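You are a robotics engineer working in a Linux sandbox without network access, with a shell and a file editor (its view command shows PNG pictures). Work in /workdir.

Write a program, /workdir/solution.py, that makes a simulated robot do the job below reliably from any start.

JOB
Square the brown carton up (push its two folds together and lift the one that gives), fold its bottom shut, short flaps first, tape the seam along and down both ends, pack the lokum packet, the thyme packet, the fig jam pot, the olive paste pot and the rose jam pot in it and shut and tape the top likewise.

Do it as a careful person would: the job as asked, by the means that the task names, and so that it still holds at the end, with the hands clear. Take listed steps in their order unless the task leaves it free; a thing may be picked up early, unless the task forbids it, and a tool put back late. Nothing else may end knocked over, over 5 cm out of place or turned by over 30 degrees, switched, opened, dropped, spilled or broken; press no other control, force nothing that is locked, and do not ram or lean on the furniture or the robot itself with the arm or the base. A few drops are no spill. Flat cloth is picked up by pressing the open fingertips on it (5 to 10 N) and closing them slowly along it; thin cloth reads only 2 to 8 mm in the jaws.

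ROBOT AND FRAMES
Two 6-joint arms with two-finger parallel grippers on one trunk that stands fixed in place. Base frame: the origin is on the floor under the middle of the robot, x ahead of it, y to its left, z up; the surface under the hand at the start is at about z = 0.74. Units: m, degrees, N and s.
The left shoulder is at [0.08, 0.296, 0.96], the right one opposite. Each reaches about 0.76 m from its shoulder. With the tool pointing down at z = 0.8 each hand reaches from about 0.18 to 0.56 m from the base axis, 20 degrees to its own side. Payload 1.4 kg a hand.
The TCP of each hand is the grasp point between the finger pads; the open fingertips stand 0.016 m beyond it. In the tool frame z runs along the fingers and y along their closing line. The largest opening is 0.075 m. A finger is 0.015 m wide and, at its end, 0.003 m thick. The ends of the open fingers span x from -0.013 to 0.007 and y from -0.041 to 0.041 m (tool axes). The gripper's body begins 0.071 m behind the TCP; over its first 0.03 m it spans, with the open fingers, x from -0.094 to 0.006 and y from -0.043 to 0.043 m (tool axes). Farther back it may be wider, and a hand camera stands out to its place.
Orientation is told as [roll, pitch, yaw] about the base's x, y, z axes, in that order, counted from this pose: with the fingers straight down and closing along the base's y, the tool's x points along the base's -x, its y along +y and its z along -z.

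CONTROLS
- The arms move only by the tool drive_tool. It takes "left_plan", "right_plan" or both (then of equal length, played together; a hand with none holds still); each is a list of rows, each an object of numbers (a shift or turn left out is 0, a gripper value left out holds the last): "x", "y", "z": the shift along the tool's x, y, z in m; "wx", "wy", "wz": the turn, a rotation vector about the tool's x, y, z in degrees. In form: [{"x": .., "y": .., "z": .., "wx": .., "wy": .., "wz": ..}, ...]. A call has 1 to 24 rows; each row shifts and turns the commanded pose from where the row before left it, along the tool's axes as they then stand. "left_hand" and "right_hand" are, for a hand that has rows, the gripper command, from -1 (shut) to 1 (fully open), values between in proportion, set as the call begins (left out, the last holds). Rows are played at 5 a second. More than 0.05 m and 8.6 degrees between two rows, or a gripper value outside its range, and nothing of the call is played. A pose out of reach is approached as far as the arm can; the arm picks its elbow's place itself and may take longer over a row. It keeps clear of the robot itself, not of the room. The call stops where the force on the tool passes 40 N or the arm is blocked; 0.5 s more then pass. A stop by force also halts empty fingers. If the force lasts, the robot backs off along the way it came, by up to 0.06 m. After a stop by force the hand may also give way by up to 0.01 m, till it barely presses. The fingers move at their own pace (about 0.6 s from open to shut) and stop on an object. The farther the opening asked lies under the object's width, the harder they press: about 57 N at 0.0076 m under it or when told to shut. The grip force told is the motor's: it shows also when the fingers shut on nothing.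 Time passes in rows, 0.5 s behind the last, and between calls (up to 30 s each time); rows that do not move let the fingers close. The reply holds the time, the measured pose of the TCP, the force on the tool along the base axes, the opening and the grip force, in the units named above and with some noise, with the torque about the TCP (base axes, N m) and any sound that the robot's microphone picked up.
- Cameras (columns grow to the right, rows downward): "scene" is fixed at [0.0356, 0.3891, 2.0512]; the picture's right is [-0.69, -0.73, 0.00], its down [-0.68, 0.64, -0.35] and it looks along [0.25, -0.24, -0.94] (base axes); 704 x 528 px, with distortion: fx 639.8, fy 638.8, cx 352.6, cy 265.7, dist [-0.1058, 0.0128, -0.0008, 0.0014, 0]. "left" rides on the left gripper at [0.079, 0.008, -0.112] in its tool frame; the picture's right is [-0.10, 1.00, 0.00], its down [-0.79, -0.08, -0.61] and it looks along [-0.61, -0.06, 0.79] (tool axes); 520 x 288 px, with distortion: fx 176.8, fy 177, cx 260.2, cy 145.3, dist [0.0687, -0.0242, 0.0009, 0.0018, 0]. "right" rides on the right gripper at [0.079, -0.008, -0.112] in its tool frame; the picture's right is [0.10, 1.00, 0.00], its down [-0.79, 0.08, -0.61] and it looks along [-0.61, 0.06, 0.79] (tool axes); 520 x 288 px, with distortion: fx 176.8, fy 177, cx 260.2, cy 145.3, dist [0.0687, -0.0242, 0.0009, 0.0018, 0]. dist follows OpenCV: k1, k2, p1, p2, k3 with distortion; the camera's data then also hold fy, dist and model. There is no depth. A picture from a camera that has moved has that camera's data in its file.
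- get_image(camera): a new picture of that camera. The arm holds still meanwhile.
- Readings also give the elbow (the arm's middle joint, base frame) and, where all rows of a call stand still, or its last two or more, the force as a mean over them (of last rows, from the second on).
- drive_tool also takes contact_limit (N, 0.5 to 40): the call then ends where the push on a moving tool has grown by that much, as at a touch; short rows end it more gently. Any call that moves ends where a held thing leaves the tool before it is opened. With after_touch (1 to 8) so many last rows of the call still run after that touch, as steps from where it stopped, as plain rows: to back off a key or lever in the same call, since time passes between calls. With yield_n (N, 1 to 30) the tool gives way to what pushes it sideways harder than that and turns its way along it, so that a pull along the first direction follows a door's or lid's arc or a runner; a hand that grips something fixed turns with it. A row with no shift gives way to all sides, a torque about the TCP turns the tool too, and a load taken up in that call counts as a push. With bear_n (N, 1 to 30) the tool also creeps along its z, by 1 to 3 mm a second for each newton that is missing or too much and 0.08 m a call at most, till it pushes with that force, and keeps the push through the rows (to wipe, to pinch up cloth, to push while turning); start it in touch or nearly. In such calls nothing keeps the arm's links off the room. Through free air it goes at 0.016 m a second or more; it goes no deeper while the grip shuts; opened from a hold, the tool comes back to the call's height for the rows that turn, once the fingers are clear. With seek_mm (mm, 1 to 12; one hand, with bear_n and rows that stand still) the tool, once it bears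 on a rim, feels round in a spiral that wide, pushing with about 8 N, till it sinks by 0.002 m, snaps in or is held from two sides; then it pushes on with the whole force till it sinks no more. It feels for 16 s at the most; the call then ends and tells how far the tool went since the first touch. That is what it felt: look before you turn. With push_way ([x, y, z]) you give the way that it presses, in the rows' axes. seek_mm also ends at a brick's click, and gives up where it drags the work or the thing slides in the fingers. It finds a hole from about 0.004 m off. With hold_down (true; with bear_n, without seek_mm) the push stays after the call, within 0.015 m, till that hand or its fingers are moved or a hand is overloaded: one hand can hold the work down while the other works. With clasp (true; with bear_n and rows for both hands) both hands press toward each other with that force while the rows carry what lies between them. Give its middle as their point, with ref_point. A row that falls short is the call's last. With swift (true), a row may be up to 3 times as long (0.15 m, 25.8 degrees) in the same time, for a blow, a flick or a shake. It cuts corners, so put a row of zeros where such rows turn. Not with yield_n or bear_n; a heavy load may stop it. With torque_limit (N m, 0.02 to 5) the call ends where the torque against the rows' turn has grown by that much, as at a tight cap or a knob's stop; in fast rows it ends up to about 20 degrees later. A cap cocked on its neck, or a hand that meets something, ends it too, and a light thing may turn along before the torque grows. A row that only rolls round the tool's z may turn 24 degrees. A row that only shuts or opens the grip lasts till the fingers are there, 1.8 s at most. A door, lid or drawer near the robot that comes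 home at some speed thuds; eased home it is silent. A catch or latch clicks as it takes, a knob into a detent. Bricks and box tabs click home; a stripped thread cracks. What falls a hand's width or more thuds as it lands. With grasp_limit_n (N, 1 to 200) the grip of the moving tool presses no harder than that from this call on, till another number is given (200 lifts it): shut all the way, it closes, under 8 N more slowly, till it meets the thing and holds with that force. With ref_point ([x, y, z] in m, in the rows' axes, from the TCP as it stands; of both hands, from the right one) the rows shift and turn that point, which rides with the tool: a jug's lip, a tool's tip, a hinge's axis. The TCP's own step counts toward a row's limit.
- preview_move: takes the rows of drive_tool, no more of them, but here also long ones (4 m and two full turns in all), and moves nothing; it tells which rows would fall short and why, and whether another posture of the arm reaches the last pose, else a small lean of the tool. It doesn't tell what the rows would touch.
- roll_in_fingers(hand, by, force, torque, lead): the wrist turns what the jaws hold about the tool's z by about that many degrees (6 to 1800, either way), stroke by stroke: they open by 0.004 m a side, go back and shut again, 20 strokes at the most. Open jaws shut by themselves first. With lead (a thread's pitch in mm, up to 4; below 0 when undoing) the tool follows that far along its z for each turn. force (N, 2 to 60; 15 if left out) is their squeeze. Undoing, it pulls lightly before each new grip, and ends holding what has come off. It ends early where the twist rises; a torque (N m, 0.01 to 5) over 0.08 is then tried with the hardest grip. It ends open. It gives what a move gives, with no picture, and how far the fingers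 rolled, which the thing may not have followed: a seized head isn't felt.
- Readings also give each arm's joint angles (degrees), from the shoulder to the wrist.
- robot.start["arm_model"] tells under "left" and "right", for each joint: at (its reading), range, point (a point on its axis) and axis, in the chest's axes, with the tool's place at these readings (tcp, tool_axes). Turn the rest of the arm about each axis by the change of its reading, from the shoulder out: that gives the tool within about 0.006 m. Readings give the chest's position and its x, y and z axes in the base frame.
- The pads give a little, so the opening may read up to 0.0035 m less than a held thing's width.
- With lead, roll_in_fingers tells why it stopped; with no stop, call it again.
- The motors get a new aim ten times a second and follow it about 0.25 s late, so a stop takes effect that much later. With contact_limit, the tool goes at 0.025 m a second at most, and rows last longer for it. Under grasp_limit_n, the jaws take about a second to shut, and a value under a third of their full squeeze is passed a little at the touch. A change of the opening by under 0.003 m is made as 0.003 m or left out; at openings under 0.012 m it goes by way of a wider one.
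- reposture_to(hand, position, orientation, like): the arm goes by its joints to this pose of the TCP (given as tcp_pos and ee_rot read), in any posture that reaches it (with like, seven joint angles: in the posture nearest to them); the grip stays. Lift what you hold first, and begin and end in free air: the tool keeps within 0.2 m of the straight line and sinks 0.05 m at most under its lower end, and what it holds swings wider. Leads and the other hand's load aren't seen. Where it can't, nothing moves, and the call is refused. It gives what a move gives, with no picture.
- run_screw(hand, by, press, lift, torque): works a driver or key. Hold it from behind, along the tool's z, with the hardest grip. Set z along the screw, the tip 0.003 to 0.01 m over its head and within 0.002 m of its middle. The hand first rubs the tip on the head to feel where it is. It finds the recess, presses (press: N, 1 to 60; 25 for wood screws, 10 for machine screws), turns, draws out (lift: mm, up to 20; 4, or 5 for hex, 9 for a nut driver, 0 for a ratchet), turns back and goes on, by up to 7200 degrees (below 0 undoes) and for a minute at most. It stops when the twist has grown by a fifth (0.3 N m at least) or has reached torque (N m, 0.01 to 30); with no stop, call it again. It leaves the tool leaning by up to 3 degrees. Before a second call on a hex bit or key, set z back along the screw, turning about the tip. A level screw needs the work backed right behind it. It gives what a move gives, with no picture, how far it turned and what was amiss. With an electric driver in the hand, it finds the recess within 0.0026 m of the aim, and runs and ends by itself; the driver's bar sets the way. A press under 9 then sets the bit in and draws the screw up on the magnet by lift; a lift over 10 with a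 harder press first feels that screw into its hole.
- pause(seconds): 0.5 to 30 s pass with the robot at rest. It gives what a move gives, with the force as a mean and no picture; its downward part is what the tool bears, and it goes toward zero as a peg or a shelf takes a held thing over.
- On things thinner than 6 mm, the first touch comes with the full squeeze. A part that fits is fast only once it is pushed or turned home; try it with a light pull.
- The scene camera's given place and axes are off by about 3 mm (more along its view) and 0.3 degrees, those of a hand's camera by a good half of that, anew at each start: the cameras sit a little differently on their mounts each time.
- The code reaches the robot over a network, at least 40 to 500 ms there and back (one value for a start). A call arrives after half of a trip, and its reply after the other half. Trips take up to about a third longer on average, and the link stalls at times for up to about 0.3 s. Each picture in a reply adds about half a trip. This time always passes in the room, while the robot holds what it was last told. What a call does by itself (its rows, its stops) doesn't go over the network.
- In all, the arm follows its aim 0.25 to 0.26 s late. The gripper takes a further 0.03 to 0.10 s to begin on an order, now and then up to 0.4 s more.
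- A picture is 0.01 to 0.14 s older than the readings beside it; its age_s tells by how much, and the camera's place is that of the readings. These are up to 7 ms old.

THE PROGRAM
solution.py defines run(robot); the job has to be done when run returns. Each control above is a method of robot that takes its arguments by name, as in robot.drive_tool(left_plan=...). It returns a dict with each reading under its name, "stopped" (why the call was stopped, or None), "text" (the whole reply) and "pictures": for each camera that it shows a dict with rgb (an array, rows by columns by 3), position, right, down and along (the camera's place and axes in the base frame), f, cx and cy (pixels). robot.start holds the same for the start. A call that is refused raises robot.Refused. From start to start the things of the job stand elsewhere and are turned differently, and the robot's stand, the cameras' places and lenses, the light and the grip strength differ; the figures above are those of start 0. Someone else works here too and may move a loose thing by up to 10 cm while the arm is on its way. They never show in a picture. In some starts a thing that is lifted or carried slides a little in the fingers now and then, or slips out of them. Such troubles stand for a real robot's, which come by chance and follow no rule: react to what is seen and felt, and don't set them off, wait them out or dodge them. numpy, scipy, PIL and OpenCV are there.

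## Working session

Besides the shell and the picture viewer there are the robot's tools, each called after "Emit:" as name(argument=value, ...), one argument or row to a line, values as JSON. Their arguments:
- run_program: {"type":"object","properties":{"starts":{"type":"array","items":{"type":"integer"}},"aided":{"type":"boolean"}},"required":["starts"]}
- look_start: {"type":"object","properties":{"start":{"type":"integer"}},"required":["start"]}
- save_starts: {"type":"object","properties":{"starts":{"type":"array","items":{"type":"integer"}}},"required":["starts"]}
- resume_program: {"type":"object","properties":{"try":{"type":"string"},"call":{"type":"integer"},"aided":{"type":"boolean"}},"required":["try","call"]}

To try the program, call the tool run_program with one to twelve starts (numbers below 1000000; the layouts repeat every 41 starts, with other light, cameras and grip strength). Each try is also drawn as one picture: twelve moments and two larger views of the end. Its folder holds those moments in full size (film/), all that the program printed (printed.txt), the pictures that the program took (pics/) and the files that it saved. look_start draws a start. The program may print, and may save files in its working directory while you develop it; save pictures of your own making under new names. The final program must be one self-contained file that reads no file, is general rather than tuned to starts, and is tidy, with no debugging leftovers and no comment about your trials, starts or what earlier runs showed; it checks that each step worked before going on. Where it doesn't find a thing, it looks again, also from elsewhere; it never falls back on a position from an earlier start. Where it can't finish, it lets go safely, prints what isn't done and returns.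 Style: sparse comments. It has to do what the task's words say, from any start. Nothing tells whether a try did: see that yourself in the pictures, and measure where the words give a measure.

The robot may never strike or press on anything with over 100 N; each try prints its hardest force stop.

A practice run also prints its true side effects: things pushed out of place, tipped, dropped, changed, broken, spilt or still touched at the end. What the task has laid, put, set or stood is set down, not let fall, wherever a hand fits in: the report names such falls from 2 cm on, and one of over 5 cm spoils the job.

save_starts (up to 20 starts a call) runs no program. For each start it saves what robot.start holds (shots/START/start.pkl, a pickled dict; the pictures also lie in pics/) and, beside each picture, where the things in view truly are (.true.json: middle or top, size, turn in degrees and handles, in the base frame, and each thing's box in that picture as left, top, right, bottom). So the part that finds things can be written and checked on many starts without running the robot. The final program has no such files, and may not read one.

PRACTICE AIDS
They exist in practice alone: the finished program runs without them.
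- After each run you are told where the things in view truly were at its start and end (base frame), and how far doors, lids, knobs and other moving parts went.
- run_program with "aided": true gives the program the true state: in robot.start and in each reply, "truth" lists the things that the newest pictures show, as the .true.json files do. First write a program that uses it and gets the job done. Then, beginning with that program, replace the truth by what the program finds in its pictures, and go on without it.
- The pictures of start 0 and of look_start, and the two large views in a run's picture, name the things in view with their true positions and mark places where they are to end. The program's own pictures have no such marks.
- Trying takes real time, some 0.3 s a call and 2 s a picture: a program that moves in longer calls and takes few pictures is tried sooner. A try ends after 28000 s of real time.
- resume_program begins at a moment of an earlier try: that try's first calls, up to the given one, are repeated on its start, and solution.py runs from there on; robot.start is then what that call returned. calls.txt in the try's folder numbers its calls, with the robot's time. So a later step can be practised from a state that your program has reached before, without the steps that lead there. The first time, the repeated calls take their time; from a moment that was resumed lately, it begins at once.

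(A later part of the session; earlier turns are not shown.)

```bash
cd /workdir && cat job.py
```

```text
from lab import *
def tumble(g,W,z0,z1,target,half=(.122,.0735)):
    """W: frame on the table under the centre. Turns the top away from the robot."""
    def hand(h,B,out,f):
        s=SIDE[h]; R=ry(18)@axes(V(sind(38),-s*cosd(38),0),y=Z); at=V(-.010 if s>0 else .005,0,.016)
        return Aim(B@tip_at(V(0,s*(.1035+out),0),R,at),-s*f*B.R[:,1],at)
    B0=W+z0*Z; B1=Pose(target.p+z1*Z,target.R@ry(90))
    def mid(t):
        B=B0.toward(B1,t); B.p[2]=TABLE+half[0]*sind(90*t)+half[1]*cosd(90*t)+.02; return B
    way=[mid(t) for t in np.linspace(0,1,7)]+[B1+.005*Z]
    print('rooms',[rooms(g,h,[hand(h,B,0,0) for B in [B0]+way]) for h in SIDE])
    both=lambda f:{h:f(h) for h in SIDE}
    g.move(**both(lambda h:hand(h,B0+.08*Z,.06,0)),joints=True,grip=dict(left=1,right=1))
    g.move(**both(lambda h:hand(h,B0,.02,0)))
    g.move(**both(lambda h:[hand(h,B0,0,0),hand(h,B0,0,4)]),speed=.04,wait=1); show(g); state(g,'t0')
    g.move(**both(lambda h:[hand(h,B,0,4) for B in way]),speed=.08,spin=25); show(g); state(g,'t1')
    g.move(**both(lambda h:[hand(h,B1,0,4),hand(h,B1,0,0),hand(h,B1,.03,0)]),speed=.04)
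    return state(g,'t2')
def ground(c):
    a=c.pose.R[:,0]; a=a*np.sign(a[1])
    return Pose(V(*c.pose.p[:2],TABLE),rz(heading(a)-90))
def short_aim(W,h,rim,a,f,r=.052,out=0):
    s=SIDE[h]; lean=50-25*a/135
    n=V(0,s*cosd(a),sind(a)); d=V(0,-s*sind(a),cosd(a))
    R=axes(V(0,-s*sind(lean),-cosd(lean)),x=V(0,s,0))
    return Aim(W@tip_at(V(0,s*.1018,rim-.004)+r*d+(.004+out)*n,R),-f*(W.R@n))
def stand(g,W,L,target):
    """Stands the lying carton up by the long flap on top. W: under the walls' centre."""
    Rg=axes(V(cosd(22),sind(22),0),y=-Z); e=V(-.122,0,.1453); p0=35
    def at(p,pitch,gap=0,out=0,F=W):
        R=ry(pitch)@Rg; return F@tip_at(p-out*ry(pitch)[:,0],R,V(0,gap/2,-.012))
    pre=at(e+V(-.06,0,-.012),p0,.05); top=e+V(0,0,L*sind(p0)+.145*(cosd(p0)-1)-.005)
    travel(g,'right',pre,.05)
    g.move(right=[at(e-.012*Z,p0,.05),at(e+.02*Z+.012*X,p0,.05)],speed=.07); state(g,'s0',['scene','right'])
    g.move(right=at(e+.045*Z+.025*X,p0),speed=.07,grip=dict(right=-1),wait=1); show(g,'',['right']); state(g,'s0b',['scene','right'])
    g.move(right=at(top,p0),speed=.12,wait=1); show(g,'',['right']); state(g,'s1',['scene','right'])
    a=at(top,p0); b=at(V(.072,0,L),90,F=target)
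    way=[a.toward(b,t)+(.012+.03*sind(180*t))*Z for t in (.25,.5,.75,1)]
    g.move(right=way,wait=1); show(g,'',['right']); state(g,'s2')
    g.move(right=b+(-.004*Z),speed=.04,wait=1); g.jaws('right',.05); g.move(right=b+.05*Z+V(0,-.02,0))
    c=g.mem['carton']; c.pose=Pose(target.p+(L-.122)*Z,target.R@ry(90)@W.R.T@c.pose.R)
    return state(g,'s3')
def short_aim(W,h,rim,a,f,r=.052,out=0,x=0):
    s=SIDE[h]; lean=50-25*a/135
    n=V(0,s*cosd(a),sind(a)); d=V(0,-s*sind(a),cosd(a))
    R=axes(V(0,-s*sind(lean),-cosd(lean)),x=V(0,s,0))
    return Aim(W@tip_at(V(x,s*.1018,rim-.004)+r*d+(.004+out)*n,R),-f*(W.R@n))
def apart(g,L,R,wl=0,wr=0):
    P=lambda a:a.pose if isinstance(a,Aim) else a
    a=arm_balls('left',solve('left',P(L))[0],hand_balls(wl)); b=arm_balls('right',solve('right',P(R))[0],hand_balls(wr))
    return round(1000*(np.linalg.norm(a[:,None,:3]-b[:,:3],axis=2)-a[:,None,3]-b[:,3]).min())
def pinch(W,h,x,y,z,lean=35,out=0):
    s=SIDE[h]; R=axes(V(0,-s*sind(lean),-cosd(lean)),x=V(0,s,0))
    return W@tip_at(V(x,s*y,z+out),R)
def hold(g,h,c,wall,end,y=.05):
    W=ground(c); P=c.plates()[wall,end][0]; e=W.inv()@(P@V(0,ENDS[end]*(FLAP/2-.015),0))
    at=lambda out:pinch(W+W.R@V(0,e[1],0),h,e[0],y,e[2]-.012,out=out)
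    g.jaws(h,.04); travel(g,h,at(.045)); g.move(**{h:at(0)},speed=.08); w=g.jaws(h,0)
    g.move(**{h:Aim(at(0),(0,0,-2))}); return w
def letgo(g,h):
    a=g.arms[h]; g.move(**{h:a.aim.pose}); g.jaws(h,.04); g.move(**{h:a.aim.pose+V(0,.02*SIDE[h],.045)})
def stand(g,c,target,az=10,p0=45):
    """target: frame on the table under the middle of the held (back) wall."""
    W=ground(c); P=c.plates()['back','bottom'][0]; edge=P@V(0,-FLAP/2,0); L=.244
    W=Pose(V(*edge[:2],TABLE),W.R); hgt=edge[2]-TABLE; e=V(0,0,hgt)
    Rg=axes(V(cosd(az),sind(az),0),y=-Z)
    def at(p,pitch,gap=0,F=W):
        R=ry(pitch)@Rg; return F@tip_at(p+.024*ry(pitch)[:,0],R,V(-.003,gap/2,.016))
    gap=.05; under=V(-.004,0,-.002)
    way=[at(e+under+V(-.045,0,0),p0,gap),at(e+under,p0,gap),at(e+V(.012,0,.025),p0,gap)]
    top=e+V(0,0,L*sind(p0)+hgt*(cosd(p0)-1)-.005)
    a=at(top,p0); b=at(V(0,0,L),86,F=target)
    arc=[a.toward(b,t)+(.008+.03*sind(180*t))*Z for t in (.25,.5,.75,1)]
    print('rooms',[rooms(g,'right',[w]) for w in way+[a]+arc])
    g.jaws('right',gap); travel(g,'right',way[0]); g.settle('right')
    g.move(right=way[1],speed=.05); show(g,'',['right']); state(g,'s0',['scene','right'])
    g.move(right=way[2],speed=.07)
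    g.move(right=at(e+V(.025,0,.05),p0),speed=.07,grip=dict(right=-1),wait=1); show(g,'',['right']); state(g,'s0b',['scene','right'])
    g.move(right=a,speed=.12,wait=1)
    g.move(right=arc,wait=1); show(g,'',['right']); state(g,'s2')
    g.move(right=Aim(b,(0,0,-1.5)),speed=.04,wait=1)
    if getattr(g.robot.r,'dry',0) is True:
        c.pose=Pose(V(0,0,0),target.R@ry(90)@W.R.T@c.pose.R); c.pose.p=target.p+.122*Z-c.plates()['back'][0].p
    return state(g,'s3')
def door_aim(B,th,a,f,d=.05,r=.052,out=0):
    """B: frame on the table under the inner back-left corner."""
    t=V(-sind(th),cosd(th),0); w=V(cosd(th),sind(th),0); lean=50-25*a/135
    n=w*cosd(a)+Z*sind(a); up=Z*cosd(a)-w*sind(a)
    R=axes(V(0,-sind(lean),-cosd(lean)),x=Y)
    return Aim(B@tip_at(d*t+.0018*w+.169*Z+r*up+(.005+out)*n,R),-f*(B.R@n))
def slide(g,h,c,wall,end,y=.05,lean=45):
    W=ground(c); P=c.plates()[wall,end][0]; e=W.inv()@(P@V(0,ENDS[end]*(FLAP/2-.015),0))
    P=pinch(W+W.R@V(0,e[1],0),h,e[0],y,e[2]-.010,lean=lean); P=tip_at(P@TIP,ry(-3)@P.R)
    print('slide room',rooms(g,h,[P]))
    g.move(**{h:g.arms[h].aim.pose}); g.jaws(h,.022); g.move(**{h:P},speed=.08); w=g.jaws(h,0)
    g.move(**{h:Aim(P,(0,0,-1.5))}); return w
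def stand(g,c,target,az=3,p0=25,end='bottom',wall='back',L=.244,last=84):
    """target: frame on the table under the middle of the held wall."""
    W=ground(c); P=c.plates()[wall,end][0]; edge=P@V(0,ENDS[end]*FLAP/2,0)
    W=Pose(V(*edge[:2],TABLE),W.R); hgt=edge[2]-TABLE
    Rg=axes(V(cosd(az),sind(az),0),y=-Z)
    def at(p,pitch,gap=0,F=W,lie=None):
        R=ry(pitch)@Rg; return F@tip_at(p+.026*ry(pitch if lie is None else lie)[:,0],R,V(-.003,gap/2,.016))
    e=lambda phi:V(L,0,0)+ry(phi)@V(-L,0,hgt)
    way=[at(e(0)+V(-.05,0,-.008),p0,.05),at(e(0)+V(0,0,-.008),p0,.05)]
    b=at(V(0,0,L),last,F=target); a=at(e(p0-5),p0)
    arc=[a.toward(b,t)+(.008+.03*sind(180*t)+.012*(t<.9))*Z for t in (.25,.5,.75,1)]
    print('rooms',[rooms(g,'right',[w]) for w in way+[a]+arc])
    g.jaws('right',.05); travel(g,'right',way[0]); g.settle('right')
    g.move(right=way[1],speed=.06)
    g.move(right=[at(e(3),p0,.022),at(e(12),p0,.022)],speed=.07,grip=dict(right=.022/.0375-1)); state(g,'s0',['scene','right'])
    g.move(right=a,speed=.07,grip=dict(right=-1),wait=1); show(g,'',['right']); state(g,'s1',['scene','right'])
    g.move(right=arc,wait=1); show(g,'',['right']); state(g,'s2')
    g.move(right=Aim(b,(0,0,-1.5)),speed=.04,wait=1)
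    if getattr(g.robot.r,'dry',0) is True:
        c.pose=Pose(V(0,0,0),target.R@ry(90)@W.R.T@c.pose.R); c.pose.p=target.p+(L-.122)*Z-c.plates()[wall][0].p
    return state(g,'s3')
def flap_grip(c,h,wall,end,y=.05,lean=45,splay=None,out=0,depth=.025):
    """Pinch pose on a long flap of the standing carton."""
    W=ground(c); P=c.plates()[wall][0]; s=SIDE[h]; side=np.sign((W.inv()@P.p)[0]-0)
    a=c.flaps[wall,end] if splay is None else -splay
    H=Pose(P.p+V(0,0,HIGH_WALL/2),W.R@ry(-side*a))
    R=axes(V(0,-s*sind(lean),-cosd(lean)),x=V(0,s,0))
    return H@tip_at(V(0,s*(y+out*.5),FLAP-depth+out),R)
def take_flap(g,h,c,wall,end,**k):
    at=lambda out:flap_grip(c,h,wall,end,out=out,**k)
    print('grip rooms',rooms(g,h,[at(.045)]),rooms(g,h,[at(0)]))
    g.jaws(h,.04); travel(g,h,at(.045)); g.move(**{h:at(0)},speed=.08); w=g.jaws(h,0)
    g.move(**{h:Aim(at(0),(0,0,-1.5))}); return w
def leave(g,h):
    a=g.arms[h]; P=a.aim.pose; g.move(**{h:P}); g.jaws(h,.035); g.move(**{h:P@Pose((0,0,-.02))+V(0,.01*SIDE[h],.028)},speed=.1)
def box(c,wall):
    """Frame on the table under the squared carton's middle, from the held wall."""
    P=c.plates()[wall][0]; W=ground(c); side=np.sign((W.inv()@P.p)[0])
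    return Pose(V(*P.p[:2],TABLE)-side*.0718*W.R[:,0],W.R)
def push_aim(W,h,rim,a,f,x=0,r=.058,out=0):
    return short_aim(W,h,rim,a,f,r=r,out=out+.001,x=x)
def push_aim(W,h,rim,a,f,x=0,r=.058,out=0,lean=42,spin=0):
    s=SIDE[h]; lean=lean-12*a/135
    n=V(0,s*cosd(a),sind(a)); d=V(0,-s*sind(a),cosd(a))
    R=turn(-s*spin*n)@axes(V(0,-s*sind(lean),-cosd(lean)),x=V(0,s,0))
    return Aim(W@tip_at(V(x,s*.1018,rim-.004)+r*d+(.005+out)*n,R),-f*(W.R@n))
PUSH=dict(right=dict(lean=32,spin=8),left=dict(lean=45,spin=3))
def fold_short(g,h,c,rim,end):
    W=box(c,'front'); A=lambda a,f,**k:push_aim(W,h,rim,a,f,x=-np.interp(a,(30,75),(.012,.004)),**PUSH[h],**k)
    out=.025+.1*cosd(c.angle)/sind(c.angle)
    print('short rooms',rooms(g,h,[A(0,0,out=out)]+[A(a,0) for a in range(0,136,15)]))
    travel(g,h,A(0,0,out=out),.075)
    g.move(**{h:[A(0,0,out=out-.02),A(0,2)]+[A(a,4.5) for a in range(15,91,15)]+[A(110,4),A(125,4)]},speed=.06,wait=3)
    g.move(**{h:[A(a,0) for a in (110,90,70)]+[A(45,0,out=.02),A(45,0,out=.02).pose+V(0,.03*SIDE[h],.04)]},speed=.1)
    return state(g,'fs'+h,['scene',h])
def long_aim(W,h,rim,a,f,r=.058,out=0,y=.008,lean=55):
    s=SIDE[h]; n=V(-s*cosd(a),0,sind(a)); d=V(s*sind(a),0,cosd(a))
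    R=ry(-10)@axes(V(0,-s*sind(lean),-cosd(lean)),x=V(0,s,0))
    return Aim(W@tip_at(V(-s*.0718,s*y,rim)+r*d+(.007+out)*n,R),-f*(W.R@n))
def crease_aim(W,h,rim,a,f,r=.052,out=0):
    s=SIDE[h]; n=V(0,s*cosd(a),sind(a)); d=V(0,-s*sind(a),cosd(a)); lean=np.interp(a,(90,135),(42,30))
    R=ry(-8)@axes(V(0,-s*sind(lean),-cosd(lean)),x=V(0,s,0))
    return Aim(W@tip_at(V(0,s*.1018,rim-.004)+r*d+(.005+out)*n,R),-f*(W.R@n))
both=lambda f:{h:f(h) for h in SIDE}
ROLLER=V(.142,-.057,0)
def gun_grip(beta=25,x=-.05):
    return tip_at(V(x,-.023,-.018),axes(V(sind(beta),0,-cosd(beta)),x=-X))
def gun_at(W,y,z,psi):
    """Gun pose with the roller's axis at (0,y,z) of W; it travels along W's y."""
    R=np.column_stack([-V(0,sind(psi),cosd(psi)),-V(0,cosd(psi),-sind(psi)),-X])
    return W@Pose(V(0,y,z)-R@ROLLER,R)
GUNBALLS=np.array([[x,-.023,0,.019] for x in np.linspace(-.14,-.02,6)]+[[.037+.03*cosd(a),.003+.03*sind(a),0,.034] for a in range(0,360,60)]+[[.13,-.047,z,.022] for z in (-.012,.012)]+[[.1,-.04,0,.03]])
def held_gun(grip):
    return np.column_stack([grip.inv()@GUNBALLS[:,:3],GUNBALLS[:,3]])
def gun_grip(beta,flip,x=-.05):
    return tip_at(V(x,-.023,-.018),axes(V(sind(beta),0,-cosd(beta)),x=flip*X))
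def leaning(az,lean):
    """Tool pointing toward az, lean from the vertical, camera underneath."""
    return rz(az)@ry(-lean)@DOWN
def long_aim(W,h,rim,a,f,r=.056,out=0):
    s=SIDE[h]; n=V(s*cosd(a),0,sind(a)); d=V(-s*sind(a),0,cosd(a))
    R=leaning(-110,50) if s>0 else leaning(10,45)
    return Aim(W@tip_at(V(s*.0718,s*np.interp(a,(40,80),(0,.02)),rim)+r*d+(.007+out)*n,R),-f*(W.R@n))
def frame_of(c,h=45):
    a=c.pose.R[:,0]; return Pose(V(*c.pose.p[:2],TABLE),rz(h+wrap(heading(a)-90-h,180)))
def hold_aim(W,rim,a,f,y=.05,az=-90,lean=25):
    z=rim+.0035+.031*cosd(a)/sind(a)
    return Aim(W@tip_at(V(0,y,z),leaning(az,lean)),(0,0,-f))
def hinge(W,wall,rim):
    """y along the crease, z up, x inward."""
    az,half,drop={'front':(0,.07,0),'back':(180,.07,0),'right':(90,.1,.004),'left':(-90,.1,.004)}[wall]
    return W@Pose(R=rz(az))@Pose((-half,0,rim-drop))
class Push:
    def __init__(s,H,R,r=.06,way=1,along=lambda a:0,off=.008): s.H,s.R,s.r,s.way,s.along,s.off=H,R,r,way,along,off
    def aim(s,a,f=0,out=0):
        F=s.H@Pose(R=ry(a)); R=s.R(a) if callable(s.R) else s.R
        return Aim(tip_at(F@V(-s.way*(s.off+out),s.along(a),s.r),R),s.way*f*F.R[:,0])
    def angle(s,arm):
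        p=s.H.inv()@arm.tip
        return np.degrees(np.arctan2(p[0],p[2])+s.way*np.arcsin(min(1,s.off/np.hypot(p[0],p[2]))))
def sweep(g,pushes,a0,a1,f0,fmax,step=12):
    way=np.sign(a1-a0); f={h:f0 for h in pushes}; got=a0
    for k in range(int(abs(a1-a0)/step*2)+4):
        a=got+way*min(step,way*(a1-got))
        g.move(**{h:p.aim(a,f[h]*min(1,(k+1)/3)) for h,p in pushes.items()},speed=.07)
        now={h:p.angle(g.arms[h]) for h,p in pushes.items()}
        for h in f: f[h]=np.clip(f[h]+.2*way*(a-now[h]),0,fmax) if k>1 else f[h]
        got=np.mean(list(now.values())); print(f'   {a:.0f}:',*[f'{now[h]:.0f}/{f[h]:.1f}' for h in f],end='')
        if way*(a1-got)<4: break
    print(); return f
def lack(arm):
    """The force that the hand still lacks to be at its aim."""
    pose,points,spins=chain(arm.hand,arm.q+arm.offset); at=arm.aim.at
    J=np.cross(spins,pose@at-points)
    return np.linalg.solve(J.T@(J/STIFFNESS[:,None])+3e-4*np.eye(3),arm.aim.pose@at-pose@at)
def sweep(g,pushes,angles,force,fmax,gain=.8):
    extra={h:np.zeros(3) for h in pushes}
    for a in angles:
        aims={}
        for h,p in pushes.items():
            aim=aims[h]=p.aim(a,force(a)); aim.force=aim.force+p.H.R@ry(a)@extra[h]
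            aim.force*=min(1,fmax/(np.linalg.norm(aim.force)+1e-9))
        g.move(**aims,speed=.07)
        for h,p in pushes.items():
            arm=g.arms[h]; F=p.H.R@ry(a); f=F.T@(arm.aim.force+gain*lack(arm)); extra[h]=f-V(p.way*force(a),0,0)
            print(f' {a}{h[0]} e{(F.T@(arm.tip-arm.aim.pose@TIP)*1000).round(0)} f{f.round(0)}',end='')
        print()
def roll_aim(W,F,y,z,psi,fy=0,fz=0):
    return Aim(gun_at(W,y,z,psi)@F,W.R@V(0,fy,fz),F.inv()@ROLLER)
def gun_state(g,W,F,tag,cams=('scene',)):
    a=g.right; m=W.inv()@(a.pose@F.inv()); e=W.inv()@(a.aim.pose@F.inv()@ROLLER)
    s=f"{tag} #{g.robot.n} roller{(m@ROLLER*1000).round(0)} aim{(e*1000).round(0)} F{(W.R.T@a.felt).round(0)} L{(W.R.T@g.left.felt).round(0)}"
    if getattr(g.robot.r,'dry',0) is True: return
    T=snap(g,tag,cams,True); t=T.get('red_tape_gun'); d=None
    if t: d=W.inv()@t['centre']-m.p; s+=f" off{(d*1000).round(0)} dh{((W.inv()@t['handles'][0]-m@V(-.094,-.0166,0))*1000).round(0)}"
    try: c=truecarton(g,T); s+=f" box{(W.inv()@c.pose.p*1000).round(0)} h{heading(W.R.T@frame_of(c).R[:,0]):.0f} f{c.flaps['front','bottom']:.0f} b{c.flaps['back','bottom']:.0f}"
    except Exception as x: s+=' nobox'
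    print(s,[(k,v) for k,v in T.items() if 'tape' in k and k!='red_tape_gun'] or '')
    return d
def track(g,h,aims,extra=None,gain=.8,fmax=9,speed=.04,note=None):
    """Follows the aims; across each aim's force, the error is taken out by more force."""
    arm=g.arms[h]; extra=np.zeros(3) if extra is None else extra
    for aim in aims:
        n=unit(aim.force) if aim.force.any() else np.zeros(3); P=np.eye(3)-np.outer(n,n); extra=P@extra
        g.move(**{h:Aim(aim.pose,aim.force+extra,aim.at)},speed=speed,spin=25)
< truncated lines 242-286 >
...@F.inv()@ROLLER)*1000).round(0),(W.R.T@e).round(1),(W.R.T@arm.felt).round(0),(W.R.T@turn_of(arm.pose.R@arm.aim.pose.R.T)).round(1))
    H=lambda f,up=0,out=0:Aim(W@tip_at(V(out,-.025,top+up),leaning(-145,45)),(0,0,-f))
    level=at()[2]; g.move(left=[H(0,.03,.02),H(0,.008)]); g.move(left=[H(0),H(20)],speed=.05); show(g,'',['left'])
    for y in np.arange(.084,.14,.008):
        e=track(g,'right',[A(y,level,68,0,-4.8)],e,note=note)
        if at()[2]<level-.012: break
    y=max(at()[1],.112)
    e=track(g,'right',[A(y+.003,level-.026,70)],e,note=note)
    e=track(g,'right',[A(y-.003,level-.026,70,-5.5)],e,note=note); y=at()[1]
    e=track(g,'right',[A(y,level-d,70,-6) for d in (.035,.05,.07)],e,note=note); gun_state(g,W,F,'w')
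    e=track(g,'right',[A(at()[1],level-.07,psi,-4) for psi in (48,33)],e,note=note)
    y=at()[1]; g.move(right=[A(y,level-.07,33),A(y+.025,level-.06,40),A(y+.03,level+.02,45)],speed=.08)
    g.move(left=[H(0),H(0,.04,.03)])
def roll_over(g,A,B,high,low,along=.1035,half=.0735,span=78,width=.045):
    """A, B: frames on the table before and after; the top goes toward +x; the hands clasp along y."""
    def body(t,phi,lift):
        F=A.toward(B,t); return Pose(F.p+(high*cosd(phi)+along*sind(phi)+lift)*Z,F.R@ry(phi))
    def hand(h,C,way,out=0,f=0):
        s=SIDE[h]; d,tau,flip=way; D=ry(d)@X; R=axes(-s*Y*cosd(tau)+D*sind(tau),y=flip*np.cross(Y,D))
        at=V(.005 if R[1,0]*s<0 else -.01,0,.016)
        return Aim(C@tip_at(V(0,s*(half+out),0),R,at),-s*f*C.R[:,1],at)
    path=[body(0,0,0),body(0,0,.025)]+[body(min(1,p/50),p,.025) for p in (20,40,60,span)]+[body(1,span,0),Pose(B.p+(along-.003)*Z,B.R@ry(span+3))]
    HB=hand_balls(width); ways={}
    for h in SIDE:
        sp=Space(TRUNK+[TOP]+FIXED34)
        def score(way):
            m=99
            for C in path:
                P=hand(h,C,way).pose; m=min(m,g.arms[h].room(P),1000*sp.clearance(arm_balls(h,solve(h,P)[0],HB)).min()-5)
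            return m
        ways[h]=max(((d,tau,flip) for d in range(-15,61,15) for tau in (22,35) for flip in (1,-1)),key=score); print(h,ways[h],round(score(ways[h])))
    for h in SIDE: g.jaws(h,width); travel(g,h,hand(h,path[0],ways[h],.025),gun=False)
    g.move(**both(lambda h:[hand(h,path[0],ways[h],.002),hand(h,path[0],ways[h],0,8)]),speed=.04,wait=1); show(g); state(g,'t0')
    g.move(**both(lambda h:[hand(h,C,ways[h],0,8) for C in path[1:-2]]),speed=.1,spin=30); show(g); state(g,'t1')
    g.move(**both(lambda h:[hand(h,path[-2],ways[h],0,8),hand(h,path[-1],ways[h],0,3),hand(h,path[-1],ways[h],0,0),hand(h,path[-1],ways[h],.025)]),speed=.05)
    c=g.mem['carton']
    if getattr(g.robot.r,'dry',0) is True: c.pose=Pose(B.p+along*Z,B.R@ry(90))@path[0].inv()@c.pose
    return state(g,'t2')
def roll_over(g,A,B,high,low,way=None,half=.0735,width=.05,force=5,tag='t'):
    """A, B: frames on the table, x from the right hand to the left. high/low: heights of the clasp before/after."""
    def body(t,way):
        F=A.toward(B,t); phi=90*t; lift=.02*(0<t<1)
        return Pose(F.p+(high*cosd(phi)+low*sind(phi)+lift)*Z,F.R@rx(way*phi))
    def drive(t,plan,out=0,f=0,up=0):
        way,r0,t0,t1=plan; C=body(t,way)+up*Z; tau=t0+t*(t1-t0); at=V(np.interp(tau,(-8,8),(.004,-.009)),0,.016)
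        return Aim(C@tip_at(V(-half-out,0,0),axes(X,x=-Z)@rz(r0)@ry(tau),at),f*C.R[:,0],at)
    def pivot(t,plan,out=0,f=0,up=0):
        C=body(t,1)+up*Z; at=V(.004,0,.016)
        return Aim(tip_at(C@V(half+out,0,0),leaning(heading(-C.R[:,0])+plan[0],plan[1]),at),-f*C.R[:,0],at)
    sp=Space(TRUNK+[TOP]+FIXED34); ts=np.linspace(0,1,5)
    def score(h,aims,w):
        m=99; last=None
        for a in aims:
            q=solve(h,a.pose)[0]; m=min(m,g.arms[h].room(a.pose))
            if m<0 or last is not None and np.abs(q-last).max()>60: return -1
            b=arm_balls(h,q,hand_balls(w)); last=q
            plane=((b[:,:3]-a.pose@TIP)@-unit(a.force)-b[:,3])[[2,3,4,5]+list(range(8,20))].min()
            m=min(m,1000*sp.clearance(b).min()-5,1000*plane+5)
            if VERB: print("   ",round(g.arms[h].room(a.pose)),round(1000*sp.clearance(b).min()),sp.clearance(b).argmin(),round(1000*plane),q.round(0))
        return m
    plans=[(w,r,a,b) for w in ([way] if way else (1,-1)) for r in range(0,360,15) for a in range(-30,31,15) for b in range(-30,31,15)]
    s=lambda p:score('right',[drive(0,p,.02,1)]+[drive(t,p,0,1) for t in ts]+[drive(1,p,.02,1)],width); VERB=0; R=max(plans,key=s); VERB=DEBUG; print("drive",R,s(R)); VERB=0
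    s=lambda p:score('left',[pivot(t,p,o,1) for t in (0,.5,1) for o in (0,.02)],0); L=max(((a,l) for a in (-15,0,15,30) for l in (55,65,75)),key=s); print('pivot',L,s(L))
    two=lambda way:dict(right=[drive(t,R,*p) for t,*p in way],left=[pivot(t,L,*p) for t,*p in way])
    g.jaws('right',width); travel(g,'right',drive(0,R,.02),gun=False); g.jaws('left',0); travel(g,'left',pivot(0,L,.02),gun=False)
    g.move(**two([(0,.002),(0,0,force)]),speed=.04,wait=1); show(g); state(g,tag+'0')
    g.move(**two([(0,0,force,.02)]+[(t,0,force) for t in (.17,.33,.5)]),speed=.1,spin=30); show(g); state(g,tag+'1')
    g.move(**two([(t,0,force) for t in (.67,.83,.99)]),speed=.1,spin=30); show(g); state(g,tag+'2')
    g.move(**two([(1,0,force,-.004),(1,0,0),(1,.02)]),speed=.05)
    c=g.mem['carton']
    if getattr(g.robot.r,'dry',0) is True: c.pose=body(1,R[0])@body(0,R[0]).inv()@c.pose
    state(g,tag+'3'); return R[0]
DEBUG=0
def swing_over(g,W,force=5,a=.012,low=.082,half=.0735):
    """W: frame on the table, x from the right hand to the left."""
    at=V(.004,0,.016)
    def pivot(h,plan,y,z,out=0,f=0):
        s=SIDE[h]; return Aim(W@tip_at(V(s*(half+out),y,z),leaning(90+90*s+plan[0],plan[1]),at),-s*f*W.R[:,0],at)
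    sp=Space(TRUNK+[TOP]+FIXED34); HB=hand_balls(0)
    def score(h,plan):
        m=99
        for z,out in ((low,.02),(low,0),(.155,0)):
            P=pivot(h,plan,0,z,out).pose; b=arm_balls(h,solve(h,P)[0],HB)
            plane=((W.inv()@b[:,:3])[:,0]*SIDE[h]-half-b[:,3])[[2,3,4,5]+list(range(8,20))].min()
            m=min(m,g.arms[h].room(P),1000*sp.clearance(b).min()-5,1000*plane)
        return m
    plans={h:max(((az,l) for az in range(-40,41,10) for l in range(45,80,5)),key=lambda p:score(h,p)) for h in SIDE}
    print(plans,[score(h,plans[h]) for h in SIDE])
    two=lambda *way:{h:[pivot(h,plans[h],*p) for p in way] for h in SIDE}
    for h in SIDE: g.jaws(h,0); travel(g,h,pivot(h,plans[h],a,low,.02),gun=False)
    g.move(**two((a,low,.002),(a,low,0,force)),speed=.04,wait=1); show(g); state(g,'t0')
    g.move(**two((a-.02,low+.03,0,force)),speed=.06); state(g,'t1')
    g.move(**two((a-.03,.16,0,force)),speed=.06); show(g); state(g,'t2'); state(g,'t3'); g.robot.pause(seconds=2); state(g,'t4')
    g.move(**two((a-.03,.125,0,force),(-a,.176-low-.006,0,force)),speed=.05); show(g); state(g,'t5')
    g.move(**two((-a,.176-low-.006,0,0),(-a,.176-low,.02)),speed=.05)
    return state(g,'t6')
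RIM=.1035
def splay(g,W,to=-70):
    P=dict(left=Push(hinge(W,'right',RIM),W.R@leaning(-90,8),r=.056,way=-1,off=.007),right=Push(hinge(W,'left',RIM),W.R@leaning(0,5),r=.056,way=-1,off=.004))
    return P
def hinge(W,wall,rim):
    """y along the crease, z up, x inward."""
    az,half,drop={'front':(0,.07,0),'back':(180,.07,0),'far':(90,.1,.004),'near':(-90,.1,.004)}[wall]
    return W@Pose(R=rz(az))@Pose((-half,0,rim-drop))
def splay(g,W,to=-70):
    P=dict(left=Push(hinge(W,'near',RIM),W.R@leaning(-90,8),r=.056,way=-1,off=.007),right=Push(hinge(W,'far',RIM),W.R@leaning(0,5),r=.056,way=-1,off=.004))
    print('rooms',[rooms(g,h,[p.aim(a) for a in (0,-35,to)]+[p.aim(0,0,.012).pose+.045*Z]) for h,p in P.items()],apart(g,*[p.aim(0,0,.012) for p in P.values()]))
    for h,p in P.items(): g.jaws(h,0); travel(g,h,p.aim(0,0,.012).pose+.045*Z,gun=False)
    g.move(**both(lambda h:[P[h].aim(0,0,.012),P[h].aim(0)]),speed=.07); state(g,'p0')
    sweep(g,P,range(-10,to-1,-15),lambda a:np.interp(-a,(0,20,70),(0,3,4)),7); state(g,'p1'); g.robot.pause(seconds=6)
    g.move(**both(lambda h:[P[h].aim(to+15),P[h].aim(-25),P[h].aim(-25).pose+.05*Z]),speed=.1)
    return state(g,'p2')
HOLD=V(-.003,0,.006)
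def pack(g,W,t,x,y,place_tilt,pick_tilt,off=0,force=12):
    h='left'; arm=g.left; size=V(*t['size']); top=V(*t['centre'])+size[2]/2*Z
    az=heading(top-V(.06,.3,0)); az=az if size[0]<.05 else az+wrap(t['yaw']-az,180)
    pick=tip_at(top+off*rz(az)[:,0]-.011*Z,leaning(az,pick_tilt),HOLD); back=lambda P,d:P@Pose((0,0,-d))
    def at(x,y,z,tilt): return W@tip_at(V(x,y,z+size[2]-.011),ry(-15*x/.028)@leaning(-90,tilt),HOLD)
    way=[at(0,-.03,.195,25),at(0,np.clip(y-off,-.04,0),.12,max(place_tilt,15)),at(x*.8,y-off,.062,place_tilt),at(x,y-off,.016,place_tilt)]
    print(t['name'],'rooms',[rooms(g,h,[P]) for P in [back(pick,.05),pick,pick+.06*Z]+way])
    travel(g,h,back(pick,.05),size[1]+.024,gun=False); g.settle(h); g.move(left=pick,speed=.08); w=g.jaws(h,0,force)
    g.move(left=pick+.06*Z); g.mem['held_left']=[np.array([[*(HOLD+V(0,0,.012)),.035]])]
    travel(g,h,way[0],gun=False); g.mem['held_left']=[]; g.settle(h); snap(g,'k'+t['name'][:3],['left'],True)
    g.move(left=way[1:],speed=.08,wait=1); show(g,'',[h]); T=snap(g,'l'+t['name'][:3],['left','scene'],True)
    tell=lambda T:[(k[:3],(W.inv()@v['centre']*1000).round(0).tolist(),v.get('tilt')) for k,v in T.items() if k[-3:] in('pot','ket') and abs(W.inv()@v['centre'])[0]<.1]
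    g.jaws(h,w+.012); g.move(left=way[-2::-1],speed=.12)
    print('   left',tell(snap(g,'m'+t['name'][:3],['left'],True)))
def shift(g,h,W,goal,rim,wall):
    ways=[W.toward(goal,t) for t in np.linspace(0,1,4)]
    def grip(F,plan,out=0):
        along,lean,flip=plan; R=rx(lean)@rz(90*flip)@DOWN
        return hinge(F,wall,rim)@tip_at(V(.002,along,FLAP-.025),R)@Pose((0,0,-out))
    score=lambda p:min(g.arms[h].room(P) for P in [grip(W,p,.04),grip(goal,p,.04)]+[grip(F,p) for F in ways])-.1*abs(p[1])-100*abs(p[0])
    plan=max(((a,l,f) for a in (-.04,0,.04) for l in range(-40,41,10) for f in (1,-1)),key=score); print('shift',plan,score(plan))
    travel(g,h,grip(W,plan,.04),.04,gun=False); g.move(**{h:grip(W,plan)},speed=.08); w=g.jaws(h,0,30)
    g.move(**{h:[grip(F,plan) for F in ways[1:]]},speed=.08,spin=25); show(g,'',[h])
    g.jaws(h,.02); g.move(**{h:grip(goal,plan,.04)})
    if getattr(g.robot.r,'dry',0) is True: c=g.mem['carton']; c.pose=goal@W.inv()@c.pose
    return state(g,'sh')
def splay(g,W,to=-70):
    R=lambda az,t0,t1:lambda a:W.R@leaning(az,np.interp(-a,(0,70),(t0,t1)))
    P=dict(left=Push(hinge(W,'near',RIM),R(-90,8,0),r=.056,way=-1,off=.007),right=Push(hinge(W,'far',RIM),R(-30,12,25),r=.056,way=-1,off=.004))
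    print('rooms',[rooms(g,h,[p.aim(a) for a in (0,-35,to)]+[p.aim(0,0,.012).pose+.04*Z]) for h,p in P.items()],apart(g,*[p.aim(0,0,.012) for p in P.values()]))
    for h,p in P.items(): g.jaws(h,0); travel(g,h,p.aim(0,0,.012).pose+.04*Z,gun=False)
    g.move(**both(lambda h:[P[h].aim(0,0,.012),P[h].aim(0)]),speed=.07); state(g,'p0')
    sweep(g,P,range(-10,to-1,-15),lambda a:np.interp(-a,(0,20,70),(0,3,4)),7); state(g,'p1'); g.robot.pause(seconds=6)
    g.move(**both(lambda h:[P[h].aim(to+15),P[h].aim(-25),P[h].aim(-25).pose+.04*Z]),speed=.1)
    return state(g,'p2')
class Push:
    def __init__(s,H,R,r=.06,way=1,along=lambda a:0,off=.008,scale=lambda a:a): s.H,s.R,s.r,s.way,s.along,s.off,s.scale=H,R,r,way,along,off,scale
    def aim(s,a,f=0,out=0):
        a=s.scale(a); b=max(a,0) if s.way>0 else a
        F=s.H@Pose(ry(a)@V(0,0,FLAP),ry(b)); R=s.R(a) if callable(s.R) else s.R
        return Aim(tip_at(F@V(-s.way*(s.off+out),s.along(a),s.r-FLAP),R),s.way*f*F.R[:,0])
class Brace:
    def __init__(s,H,pose,down=0): s.H,s.pose,s.down,s.way=H,pose,down,1
    def aim(s,a,f=0,out=0): return Aim(s.pose+-out*s.H.R[:,0],f*cosd(a)*s.H.R[:,0]-s.down*Z)
def sweep(g,pushes,angles,force,fmax,gain=.8):
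    extra={h:np.zeros(3) for h in pushes}
    for a in angles:
        aims={h:p.aim(a,force(a)) for h,p in pushes.items()}; base={h:aims[h].force for h in aims}
        frames={h:p.H.R@ry(max(a,0)*(p.way>0)+a*(p.way<0)) if isinstance(p,Push) else p.H.R for h,p in pushes.items()}
        for h,aim in aims.items():
            aim.force=aim.force+frames[h]@extra[h]; aim.force*=min(1,fmax/(np.linalg.norm(aim.force)+1e-9))
        g.move(**aims,speed=.07)
        for h in pushes:
            arm=g.arms[h]; F=frames[h]; extra[h]=F.T@(arm.aim.force+gain*lack(arm)-base[h])
            print(f' {a}{h[0]} e{(F.T@(arm.tip-arm.aim.pose@TIP)*1000).round(0)} f{(F.T@arm.aim.force).round(0)}',end='')
        print()
def top_shorts(g,W,a0):
    lean=lambda a:np.interp(a,(-20,40,100,145),(0,38,38,30))
    P=dict(left=Push(hinge(W,'near',RIM),lambda a:W.R@leaning(-90,lean(a)),r=.053,off=.009),
           right=Push(hinge(W,'far',RIM),lambda a:W.R@ry(-12)@rx(lean(a))@leaning(55,0),r=.053,off=.009,scale=lambda a:min(a,115)))
    print('rooms',[rooms(g,h,[p.aim(a0,0,.015)]+[p.aim(a) for a in range(a0,150,15)]) for h,p in P.items()],[apart(g,*[p.aim(a) for p in P.values()]) for a in (30,60,90,145)])
    for h,p in P.items(): g.jaws(h,0); travel(g,h,p.aim(a0,0,.015),gun=False)
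    g.move(**both(lambda h:P[h].aim(a0)),speed=.06)
    sweep(g,P,list(range(a0+12,135,18))+[142,150],lambda a:np.interp(a,(a0,a0+20,90),(0,3,4.5)),7); state(g,'q1'); g.robot.pause(seconds=12)
    g.move(**both(lambda h:[P[h].aim(a) for a in (130,110,90)]+[P[h].aim(65,0,.01),P[h].aim(65,0,.01).pose+.04*Z+.02*SIDE[h]*W.R[:,1]]),speed=.1)
    return state(g,'q2')
def top_longs(g,W):
    B=Push(hinge(W,'back',RIM),W.R@leaning(-135,58),r=.058,along=lambda a:.04)
    S=Brace(hinge(W,'front',RIM),W@tip_at(V(-.055,-.048,RIM-.002),leaning(-90,0)),2)
    print('rooms',rooms(g,'left',[B.aim(a) for a in (0,45,90)]),rooms(g,'right',[S.pose,S.pose+.085*Z]),[apart(g,B.aim(a),S.pose,0,.04) for a in (0,30,60,88)])
    travel(g,'left',B.aim(0,0,.02),gun=False); travel(g,'right',S.pose+V(0,0,.085)-.015*W.R[:,0],.04,gun=False)
    g.move(right=[S.pose+V(0,0,.04)-.008*W.R[:,0],S.aim(0)],speed=.06); g.move(left=B.aim(0),speed=.05); show(g); state(g,'r0')
    force=lambda a:np.interp(a,(0,20,90),(0,5,7))
    sweep(g,dict(left=B,right=S),(6,14,24,36,50,65,78,88),force,11); state(g,'r1'); g.robot.pause(seconds=5)
    g.move(left=[B.aim(a) for a in (70,50)]+[B.aim(35,0,.015)],right=[S.pose]*3,speed=.1); g.move(right=S.pose+V(0,0,.085)-.012*W.R[:,0])
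    c=state(g,'r2'); W=frame_of(c)
    F=Push(hinge(W,'front',RIM),W.R@leaning(10,42),r=.058)
    S=Brace(hinge(W,'back',RIM),W@tip_at(V(.078,0,RIM-.025),leaning(-135,55)))
    travel(g,'left',S.aim(0,0,.02),gun=False); g.jaws('right',0); travel(g,'right',F.aim(0,0,.02),gun=False)
    g.move(left=S.aim(0),right=F.aim(0),speed=.05)
    sweep(g,dict(left=S,right=F),(6,14,24,36,50,65,78,88),force,11); state(g,'r3'); g.robot.pause(seconds=5)
    g.move(right=[F.aim(a) for a in (70,50)]+[F.aim(35,0,.015)],left=[S.pose]*2+[S.aim(0,0,.02)],speed=.1)
    return state(g,'r4')
```

```bash
cd /workdir && cat lab.py dry.py solution.py dev.py pv.py
```

```text
import pickle, os
from core import *
np.set_printoptions(precision=4,suppress=True,linewidth=200)
OFF={34:dict(left=V(-.8,2.3,-2.4,4.1,.5,-1.7),right=V(.2,2.2,-3,3.2,1.2,-1.9))}
def tr(rep):
    return {t['name'].replace('brown carton','c').replace(' flap','').replace(' ','_'):t for t in rep.get('truth',[])}
import copy, atexit, glob
class Counted:
    def __init__(s,r): s.r=r; s.n=0; s.start=r.start; s.Refused=r.Refused; s.states={}; s.g=None
    def keep(s):
        if s.g is not None:
            d={k:v for k,v in s.g.__dict__.items() if k not in ('robot','reply')}
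            s.states[s.n]=pickle.dumps(d)
    def dump(s):
        s.keep(); pickle.dump(s.states,open('state.pkl','wb'))
    def __getattr__(s,k):
        f=getattr(s.r,k)
        def g(**a):
            s.keep()
            out=f(**a); s.n+=1
            if out.get('stopped'): print('  STOP#',s.n,out['stopped'][:110])
            ex=[l for l in out.get('text','').split('\n') if l and not l.startswith(('time','left_','right_','chest','left joints','right joints','truth','stopped','picture','scene','left:','right:'))]
            if ex and k!='get_image': print('  TXT#',s.n,' | '.join(ex)[:200])
            return out
        return g
def lab(robot,st=34,resume=None,cls=Rig):
    c=Counted(robot)
    if resume:
        d=sorted(glob.glob(f'/workdir/runs/{resume[0]}*'))[-1]
        c.states={k:v for k,v in pickle.load(open(d+'/state.pkl','rb')).items() if k<=resume[1]}; c.n=resume[1]
        g=cls.__new__(cls); g.__dict__.update(pickle.loads(c.states[c.n])); g.robot=c; g.reply=robot.start
    else:
        g=cls(c); g.mem={}
        if st:
            for h in SIDE: g.arms[h].offset=OFF[st][h]; g.arms[h].restart()
    c.g=g; atexit.register(c.dump); LAB.append(c)
    return g
LAB=[]
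def done():
    for c in LAB: c.dump()
def show(g,tag='',hands=SIDE):
    for h in hands:
        a=g.arms[h]
        print(f"{tag} #{g.robot.n} {h[0]} tip{(a.tip*1000).round(0)} err{((a.tip-a.aim.pose@TIP)*1000).round(1)} rot{turn_of(a.pose.R@a.aim.pose.R.T).round(1)} F{a.felt} w{a.width}")
def snap(g,tag,cams=('scene',),quiet=False):
    T={}
    for c in cams:
        r=g.robot.get_image(camera=c)
        r['q']={h:g.arms[h].q for h in SIDE}; r['offset']={h:g.arms[h].offset for h in SIDE}; r['width']={h:g.arms[h].width for h in SIDE}
        cv2.imwrite(f'pics/s{tag}_{c}.png',r['pictures'][c]['rgb'][...,::-1])
        pickle.dump(r,open(f'pics/s{tag}_{c}.pkl','wb')); T.update(tr(r))
    ab=lambda k:''.join(w[0] for w in k.split('_')[1:])
    if not quiet: print(tag,f'#{g.robot.n}',' '.join(f"{ab(k)}={T[k]['now']:.0f}" for k in sorted(T) if 'now' in T[k]), *[f"{k[-3:]}{T[k].get('centre',T[k].get('top'))} y{T[k]['yaw']:.0f} t{T[k].get('tilt')}" for k in ('c','red_tape_gun') if k in T])
    return T
def chisel(p,R,w=.075):
    return tip_at(p,R,V(-.001,(w/2+.002)*np.sign(-R[2,1]),.016))
def low(a,w=None):
    w=a.width if w is None else w
    return a.pose@V(-.001,(w/2+.002)*np.sign(-a.pose.R[2,1]),.016)
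def frame(T):
    R=rz(T['c']['yaw']); return Pose(V(*T['c']['centre'][:2],TABLE)-.1*R[:,0],R)
def mount(g,h):
    p=pickle.load(open('/workdir/shots/34/start.pkl','rb')); c=p['pictures'][h]
    said=Pose(p[h+'_tcp_pos'],Rotation.from_euler('xyz',p[h+'_ee_rot'],degrees=True).as_matrix()@DOWN)
    return said.inv()@Pose(c['position'],np.column_stack([c['right'],c['down'],c['along']]))
def look(g,h,target,frm,dist,floor=.765):
    M=mount(g,h); best=None; al=-unit(frm)
    for r in range(0,360,10):
        R0=axes(al,x=np.cross(al,V(.3,.5,.1)))@rz(r)
        P=Pose(V(*target)-dist*al,R0)@M.inv()
        lowest=min((P@V(x,y,z))[2] for x,y,z in [(0,0,.016),(-.094,.045,-.07),(-.094,-.045,-.07),(.1,0,-.11),(-.08,0,-.2)])
        s=min(g.arms[h].room(P),30)+min(0,lowest-floor)*3000-.05*abs(solve(h,P)[0][5])
        if best is None or s>best[0]: best=(s,P)
    return best
def truepic(r,h):
    c=dict(r['pictures'][h])
    if h=='scene': return c
    said=forward(h,r['q'][h]); cam=Pose(c['position'],np.column_stack([c['right'],c['down'],c['along']]))
    t=forward(h,r['q'][h]+r['offset'][h])@said.inv()@cam
    c.update(position=t.p,right=t.R[:,0],down=t.R[:,1],along=t.R[:,2]); return c
from plan import *
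def truecarton(g,T):
    c=g.mem.get('carton') or Carton(Pose(T['c']['centre'],rz(T['c']['yaw'])))
    pts={}
    for k,t in T.items():
        w=k.split('_')
        if k=='c': pts['front']=t['centre']
        elif w[0]=='c' and len(w)==3:
            if w[2]=='wall': pts[w[1]]=t['centre']; c.angle=180-t['now'] if w[1]=='back' else t['now']
            else: pts[w[1],w[2]]=t['centre']; c.flaps[w[1],w[2]]=t['now']
    P=Carton(Pose(),c.angle,c.flaps).plates()
    A=np.array([P[k][0].p for k in pts]); B=np.array(list(pts.values()))
    R=Rotation.align_vectors(B-B.mean(0),A-A.mean(0))[0].as_matrix()
    c.pose=Pose(B.mean(0)-R@A.mean(0),R); c.res=np.abs(c.pose@A-B).max(); g.mem['carton']=c
    return c
def state(g,tag,cams=('scene',)):
    if getattr(g.robot.r,'dry',0) is True:
        for c in cams: g.robot.get_image(camera=c)
        return g.mem['carton']
    T=snap(g,tag,cams,True); c=truecarton(g,T)
    seen=lambda w,e: '' if f'c_{w}_{e}' in T else '?'
    print(tag,f'#{g.robot.n}',(c.pose.p*1000).round(0),'long',c.pose.R[:,0].round(2),'top',c.pose.R[:,1].round(2),f'th{c.angle:.0f}',*[e[0].upper()+':'+' '.join(f"{w[0]}{c.flaps[w,e]:.0f}{seen(w,e)}" for w in WALLS) for e in ENDS],f'res{c.res*1000:.0f}' if c.res>.003 else '')
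    return c
def rooms(g,h,way):
    return round(min(g.arms[h].room(a.pose if isinstance(a,Aim) else a) for a in way))
FIXED34=[(Pose((.75,-.14,TABLE+.07),rz(-8)),V(.115,.215,.07)),(Pose((.79,-.145,TABLE+.135),rz(-8)),V(.08,.215,.135)),(Pose((.598,.34,TABLE+.025),rz(-77)),V(.135,.075,.025))]
GUN34=(Pose((.514,-.446,.769),rz(7)),V(.154,.065,.029))
def space(g,h,carton=True,gun=True):
    o=g.arms['left' if h=='right' else 'right']
    boxes=TRUNK+[TOP]+FIXED34+([GUN34] if gun else [])+(list(g.mem['carton'].plates().values()) if carton else [])
    return Space(boxes,arm_balls(o.hand,solve(o.hand,o.aim.pose)[0],np.vstack([hand_balls(o.width)]+g.mem.get('held_'+o.hand,[]))))
def travel(g,h,goal,width=None,**k):
    a=g.arms[h]; goal=goal.pose if isinstance(goal,Aim) else goal
    balls=np.vstack([hand_balls(max(a.width,width or 0))]+g.mem.get('held_'+h,[]))
    o=g.arms['left' if h=='right' else 'right']
    gap=lambda P:Space([TOP],arm_balls(o.hand,solve(o.hand,P)[0],hand_balls(o.width))).clearance(arm_balls(h,solve(h,goal)[0],balls)*V(1,1,1,1)+V(0,0,0,0))
    if min((np.linalg.norm(b[:3]-arm_balls(o.hand,solve(o.hand,o.aim.pose)[0],hand_balls(o.width))[:,:3],axis=1)-b[3]-arm_balls(o.hand,solve(o.hand,o.aim.pose)[0],hand_balls(o.width))[:,3]).min() for b in arm_balls(h,solve(h,goal)[0],balls))<.02: print('   NEAR OTHER ARM',h)
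    for _ in range(3):
        way=find_way(a,solve(h,a.aim.pose)[0],solve(h,goal)[0],space(g,h,**k),balls)
        if g.move(**{h:[forward(h,q) for q in way]},joints=True,speed=.2,spin=40): break
    if width is not None and abs(width-a.width)>.003: g.jaws(h,width)
import sys,os; sys.path.insert(0,'/workdir')
import lab as labmod
from lab import *
class Fake:
    dry=True
    class Refused(Exception): pass
    def __init__(s,st=34):
        s.start=pickle.load(open(f'/workdir/shots/{st}/start.pkl','rb')); s.t=0
        import dev; s.start['truth']=list(dev.truth(st).values())
        s.cmd=None; s.w={h:.075 for h in SIDE}
    def sync(s):
        g=labmod.LAB[-1].g
        if s.cmd is None: s.cmd={h:g.arms[h].sent for h in SIDE}; s.w={h:g.arms[h].width for h in SIDE}
    def rep(s):
        r={'stopped':None,'text':'','pictures':{}}
        for h in SIDE:
            q,m=solve(h,s.cmd[h]); 
            r[h+'_tcp_pos']=s.cmd[h].p; r[h+'_ee_rot']=Rotation.from_matrix(s.cmd[h].R@DOWN).as_euler('xyz',degrees=True)
            r[h+'_joint angles']=list(np.insert(q,2,0)); r[h+'_gripper_width']=s.w[h]; r[h+'_ft_force']=[0,0,0]
        return r
    def drive_tool(s,**a):
        s.sync()
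        for h in SIDE:
            lo=99
            for r in a.get(h+'_plan',[]):
                s.cmd[h]=s.cmd[h]@Pose([r.get(k,0) for k in 'xyz'],turn([r.get('w'+k,0) for k in 'xyz'])); lo=min(lo,solve(h,s.cmd[h])[1])
            if lo<1.5: print('   TIGHT',h,'call',labmod.LAB[-1].n+1,round(lo,1),solve(h,s.cmd[h])[0].round(0))
            if h+'_hand' in a: s.w[h]=(a[h+'_hand']+1)*.0375
        s.t+=.7+.2*len(a.get('left_plan') or a.get('right_plan'))
        return s.rep()
    def reposture_to(s,**a): s.sync(); return s.rep()
    def pause(s,seconds): s.sync(); s.t+=seconds; return s.rep()
    def get_image(s,camera): return {'stopped':None,'text':'','pictures':{camera:s.start['pictures'][camera]}}
if __name__=='__main__':
    os.makedirs('/tmp/dry/pics',exist_ok=True); os.chdir('/tmp/dry')
    import runpy; f=Fake(); runpy.run_path('/workdir/solution.py')['run'](f); print('dry time',f.t)
import sys
sys.path.insert(0,'/workdir')
from job import *
import dev
def run(robot):
    g=lab(robot,resume=('052',313)); c=g.mem['carton']; W=frame_of(c); T=dev.truth(34)
    for n,a in (('thyme packet',(.028,.043,3,15,.018)),('lokum packet',(-.028,.04,3,5,.02)),('fig jam pot',(0,-.036,15,28)),('rose jam pot',(.028,-.075,30,32)),('olive paste pot',(-.028,-.075,30,30))):
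        pack(g,W,T[n],*a); W=frame_of(state(g,'n'+n[:3]))
    c=top_shorts(g,W,-39)
    top_longs(g,frame_of(c))
    done()
import pickle, json, numpy as np, cv2
def proj(p,P):
    P=np.asarray(P,float); d=P-np.asarray(p['position'])
    x=d@np.asarray(p['right']); y=d@np.asarray(p['down']); z=d@np.asarray(p['along'])
    z=np.where(z>1e-3,z,np.nan)
    x=x/z;y=y/z
    k1,k2,p1,p2,k3=p.get('dist',[0]*5)
    r=x*x+y*y
    r=np.where(r<3.2,r,np.nan)
    g=1+k1*r+k2*r*r+k3*r**3
    u=x*g+2*p1*x*y+p2*(r+2*x*x); v=y*g+p1*(r+2*y*y)+2*p2*x*y
    return np.stack([p['f']*u+p['cx'],p.get('fy',p['f'])*v+p['cy']],-1)
def top(p,z=0.745,x0=0.05,x1=0.95,y0=-0.8,y1=0.6,res=0.002):
    xs=np.arange(x1,x0,-res); ys=np.arange(y1,y0,-res)
    X,Y=np.meshgrid(xs,ys,indexing='ij')
    uv=np.nan_to_num(proj(p,np.stack([X,Y,np.full_like(X,z)],-1)),nan=-10).astype(np.float32)
    return cv2.remap(p['rgb'],uv[...,0],uv[...,1],cv2.INTER_CUBIC)
def load(i):
    return pickle.load(open(f'/workdir/shots/{i}/start.pkl','rb'))
def truth(i):
    T={}
    for c in ['scene','left','right']:
        for t in json.load(open(f'/workdir/shots/{i}/pics/000_{c}.true.json'))['things']: T[t['name']]=t
    return T
def save(n,im): cv2.imwrite(n,im[...,::-1] if im.ndim==3 else im)
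def sheet(ims,cols):
    h=max(i.shape[0] for i in ims); w=max(i.shape[1] for i in ims)
    out=np.zeros((h*((len(ims)+cols-1)//cols),w*cols,3),np.uint8)
    for k,i in enumerate(ims):
        if i.ndim==2: i=np.dstack([i]*3)
        out[k//cols*h:k//cols*h+i.shape[0],k%cols*w:k%cols*w+i.shape[1]]=i
    return out
import sys,glob,os
from dev import *
# usage: pv.py run cols scale name1 name2 ... (prefix match in pics/ or film/), crop with name:x0,y0,x1,y1
run=sorted(glob.glob('/workdir/runs/*'+sys.argv[1]+'*'))[-1] if sys.argv[1]!='-' else sorted(glob.glob('/workdir/runs/*'))[-1]
ims=[]
for n in sys.argv[4:]:
    n,_,c=n.partition(':')
    fs=sorted(glob.glob(f'{run}/pics/{n}*.png')) if not n.startswith('f') else sorted(glob.glob(f'{run}/film/{n[1:]}*.png'))
    for f in fs:
        im=cv2.imread(f)[...,::-1]
        if 'left' in os.path.basename(f) or 'right' in os.path.basename(f): im=im[::-1,::-1]
        if c:
            x0,y0,x1,y1=map(int,c.split(',')); im=im[y0:y1,x0:x1]
        k=float(sys.argv[3])
        if k>10: k=k/im.shape[1]
        im=cv2.resize(np.ascontiguousarray(im),None,fx=k,fy=k,interpolation=cv2.INTER_CUBIC if k>1 else cv2.INTER_AREA)
        im=(255*(im/255.)**.75).astype(np.uint8)
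        cv2.putText(im,os.path.basename(f)[:-4],(4,14),0,.5,(0,255,255),1)
        ims.append(im)
save('/workdir/v/a.png',sheet(ims,int(sys.argv[2])))
```

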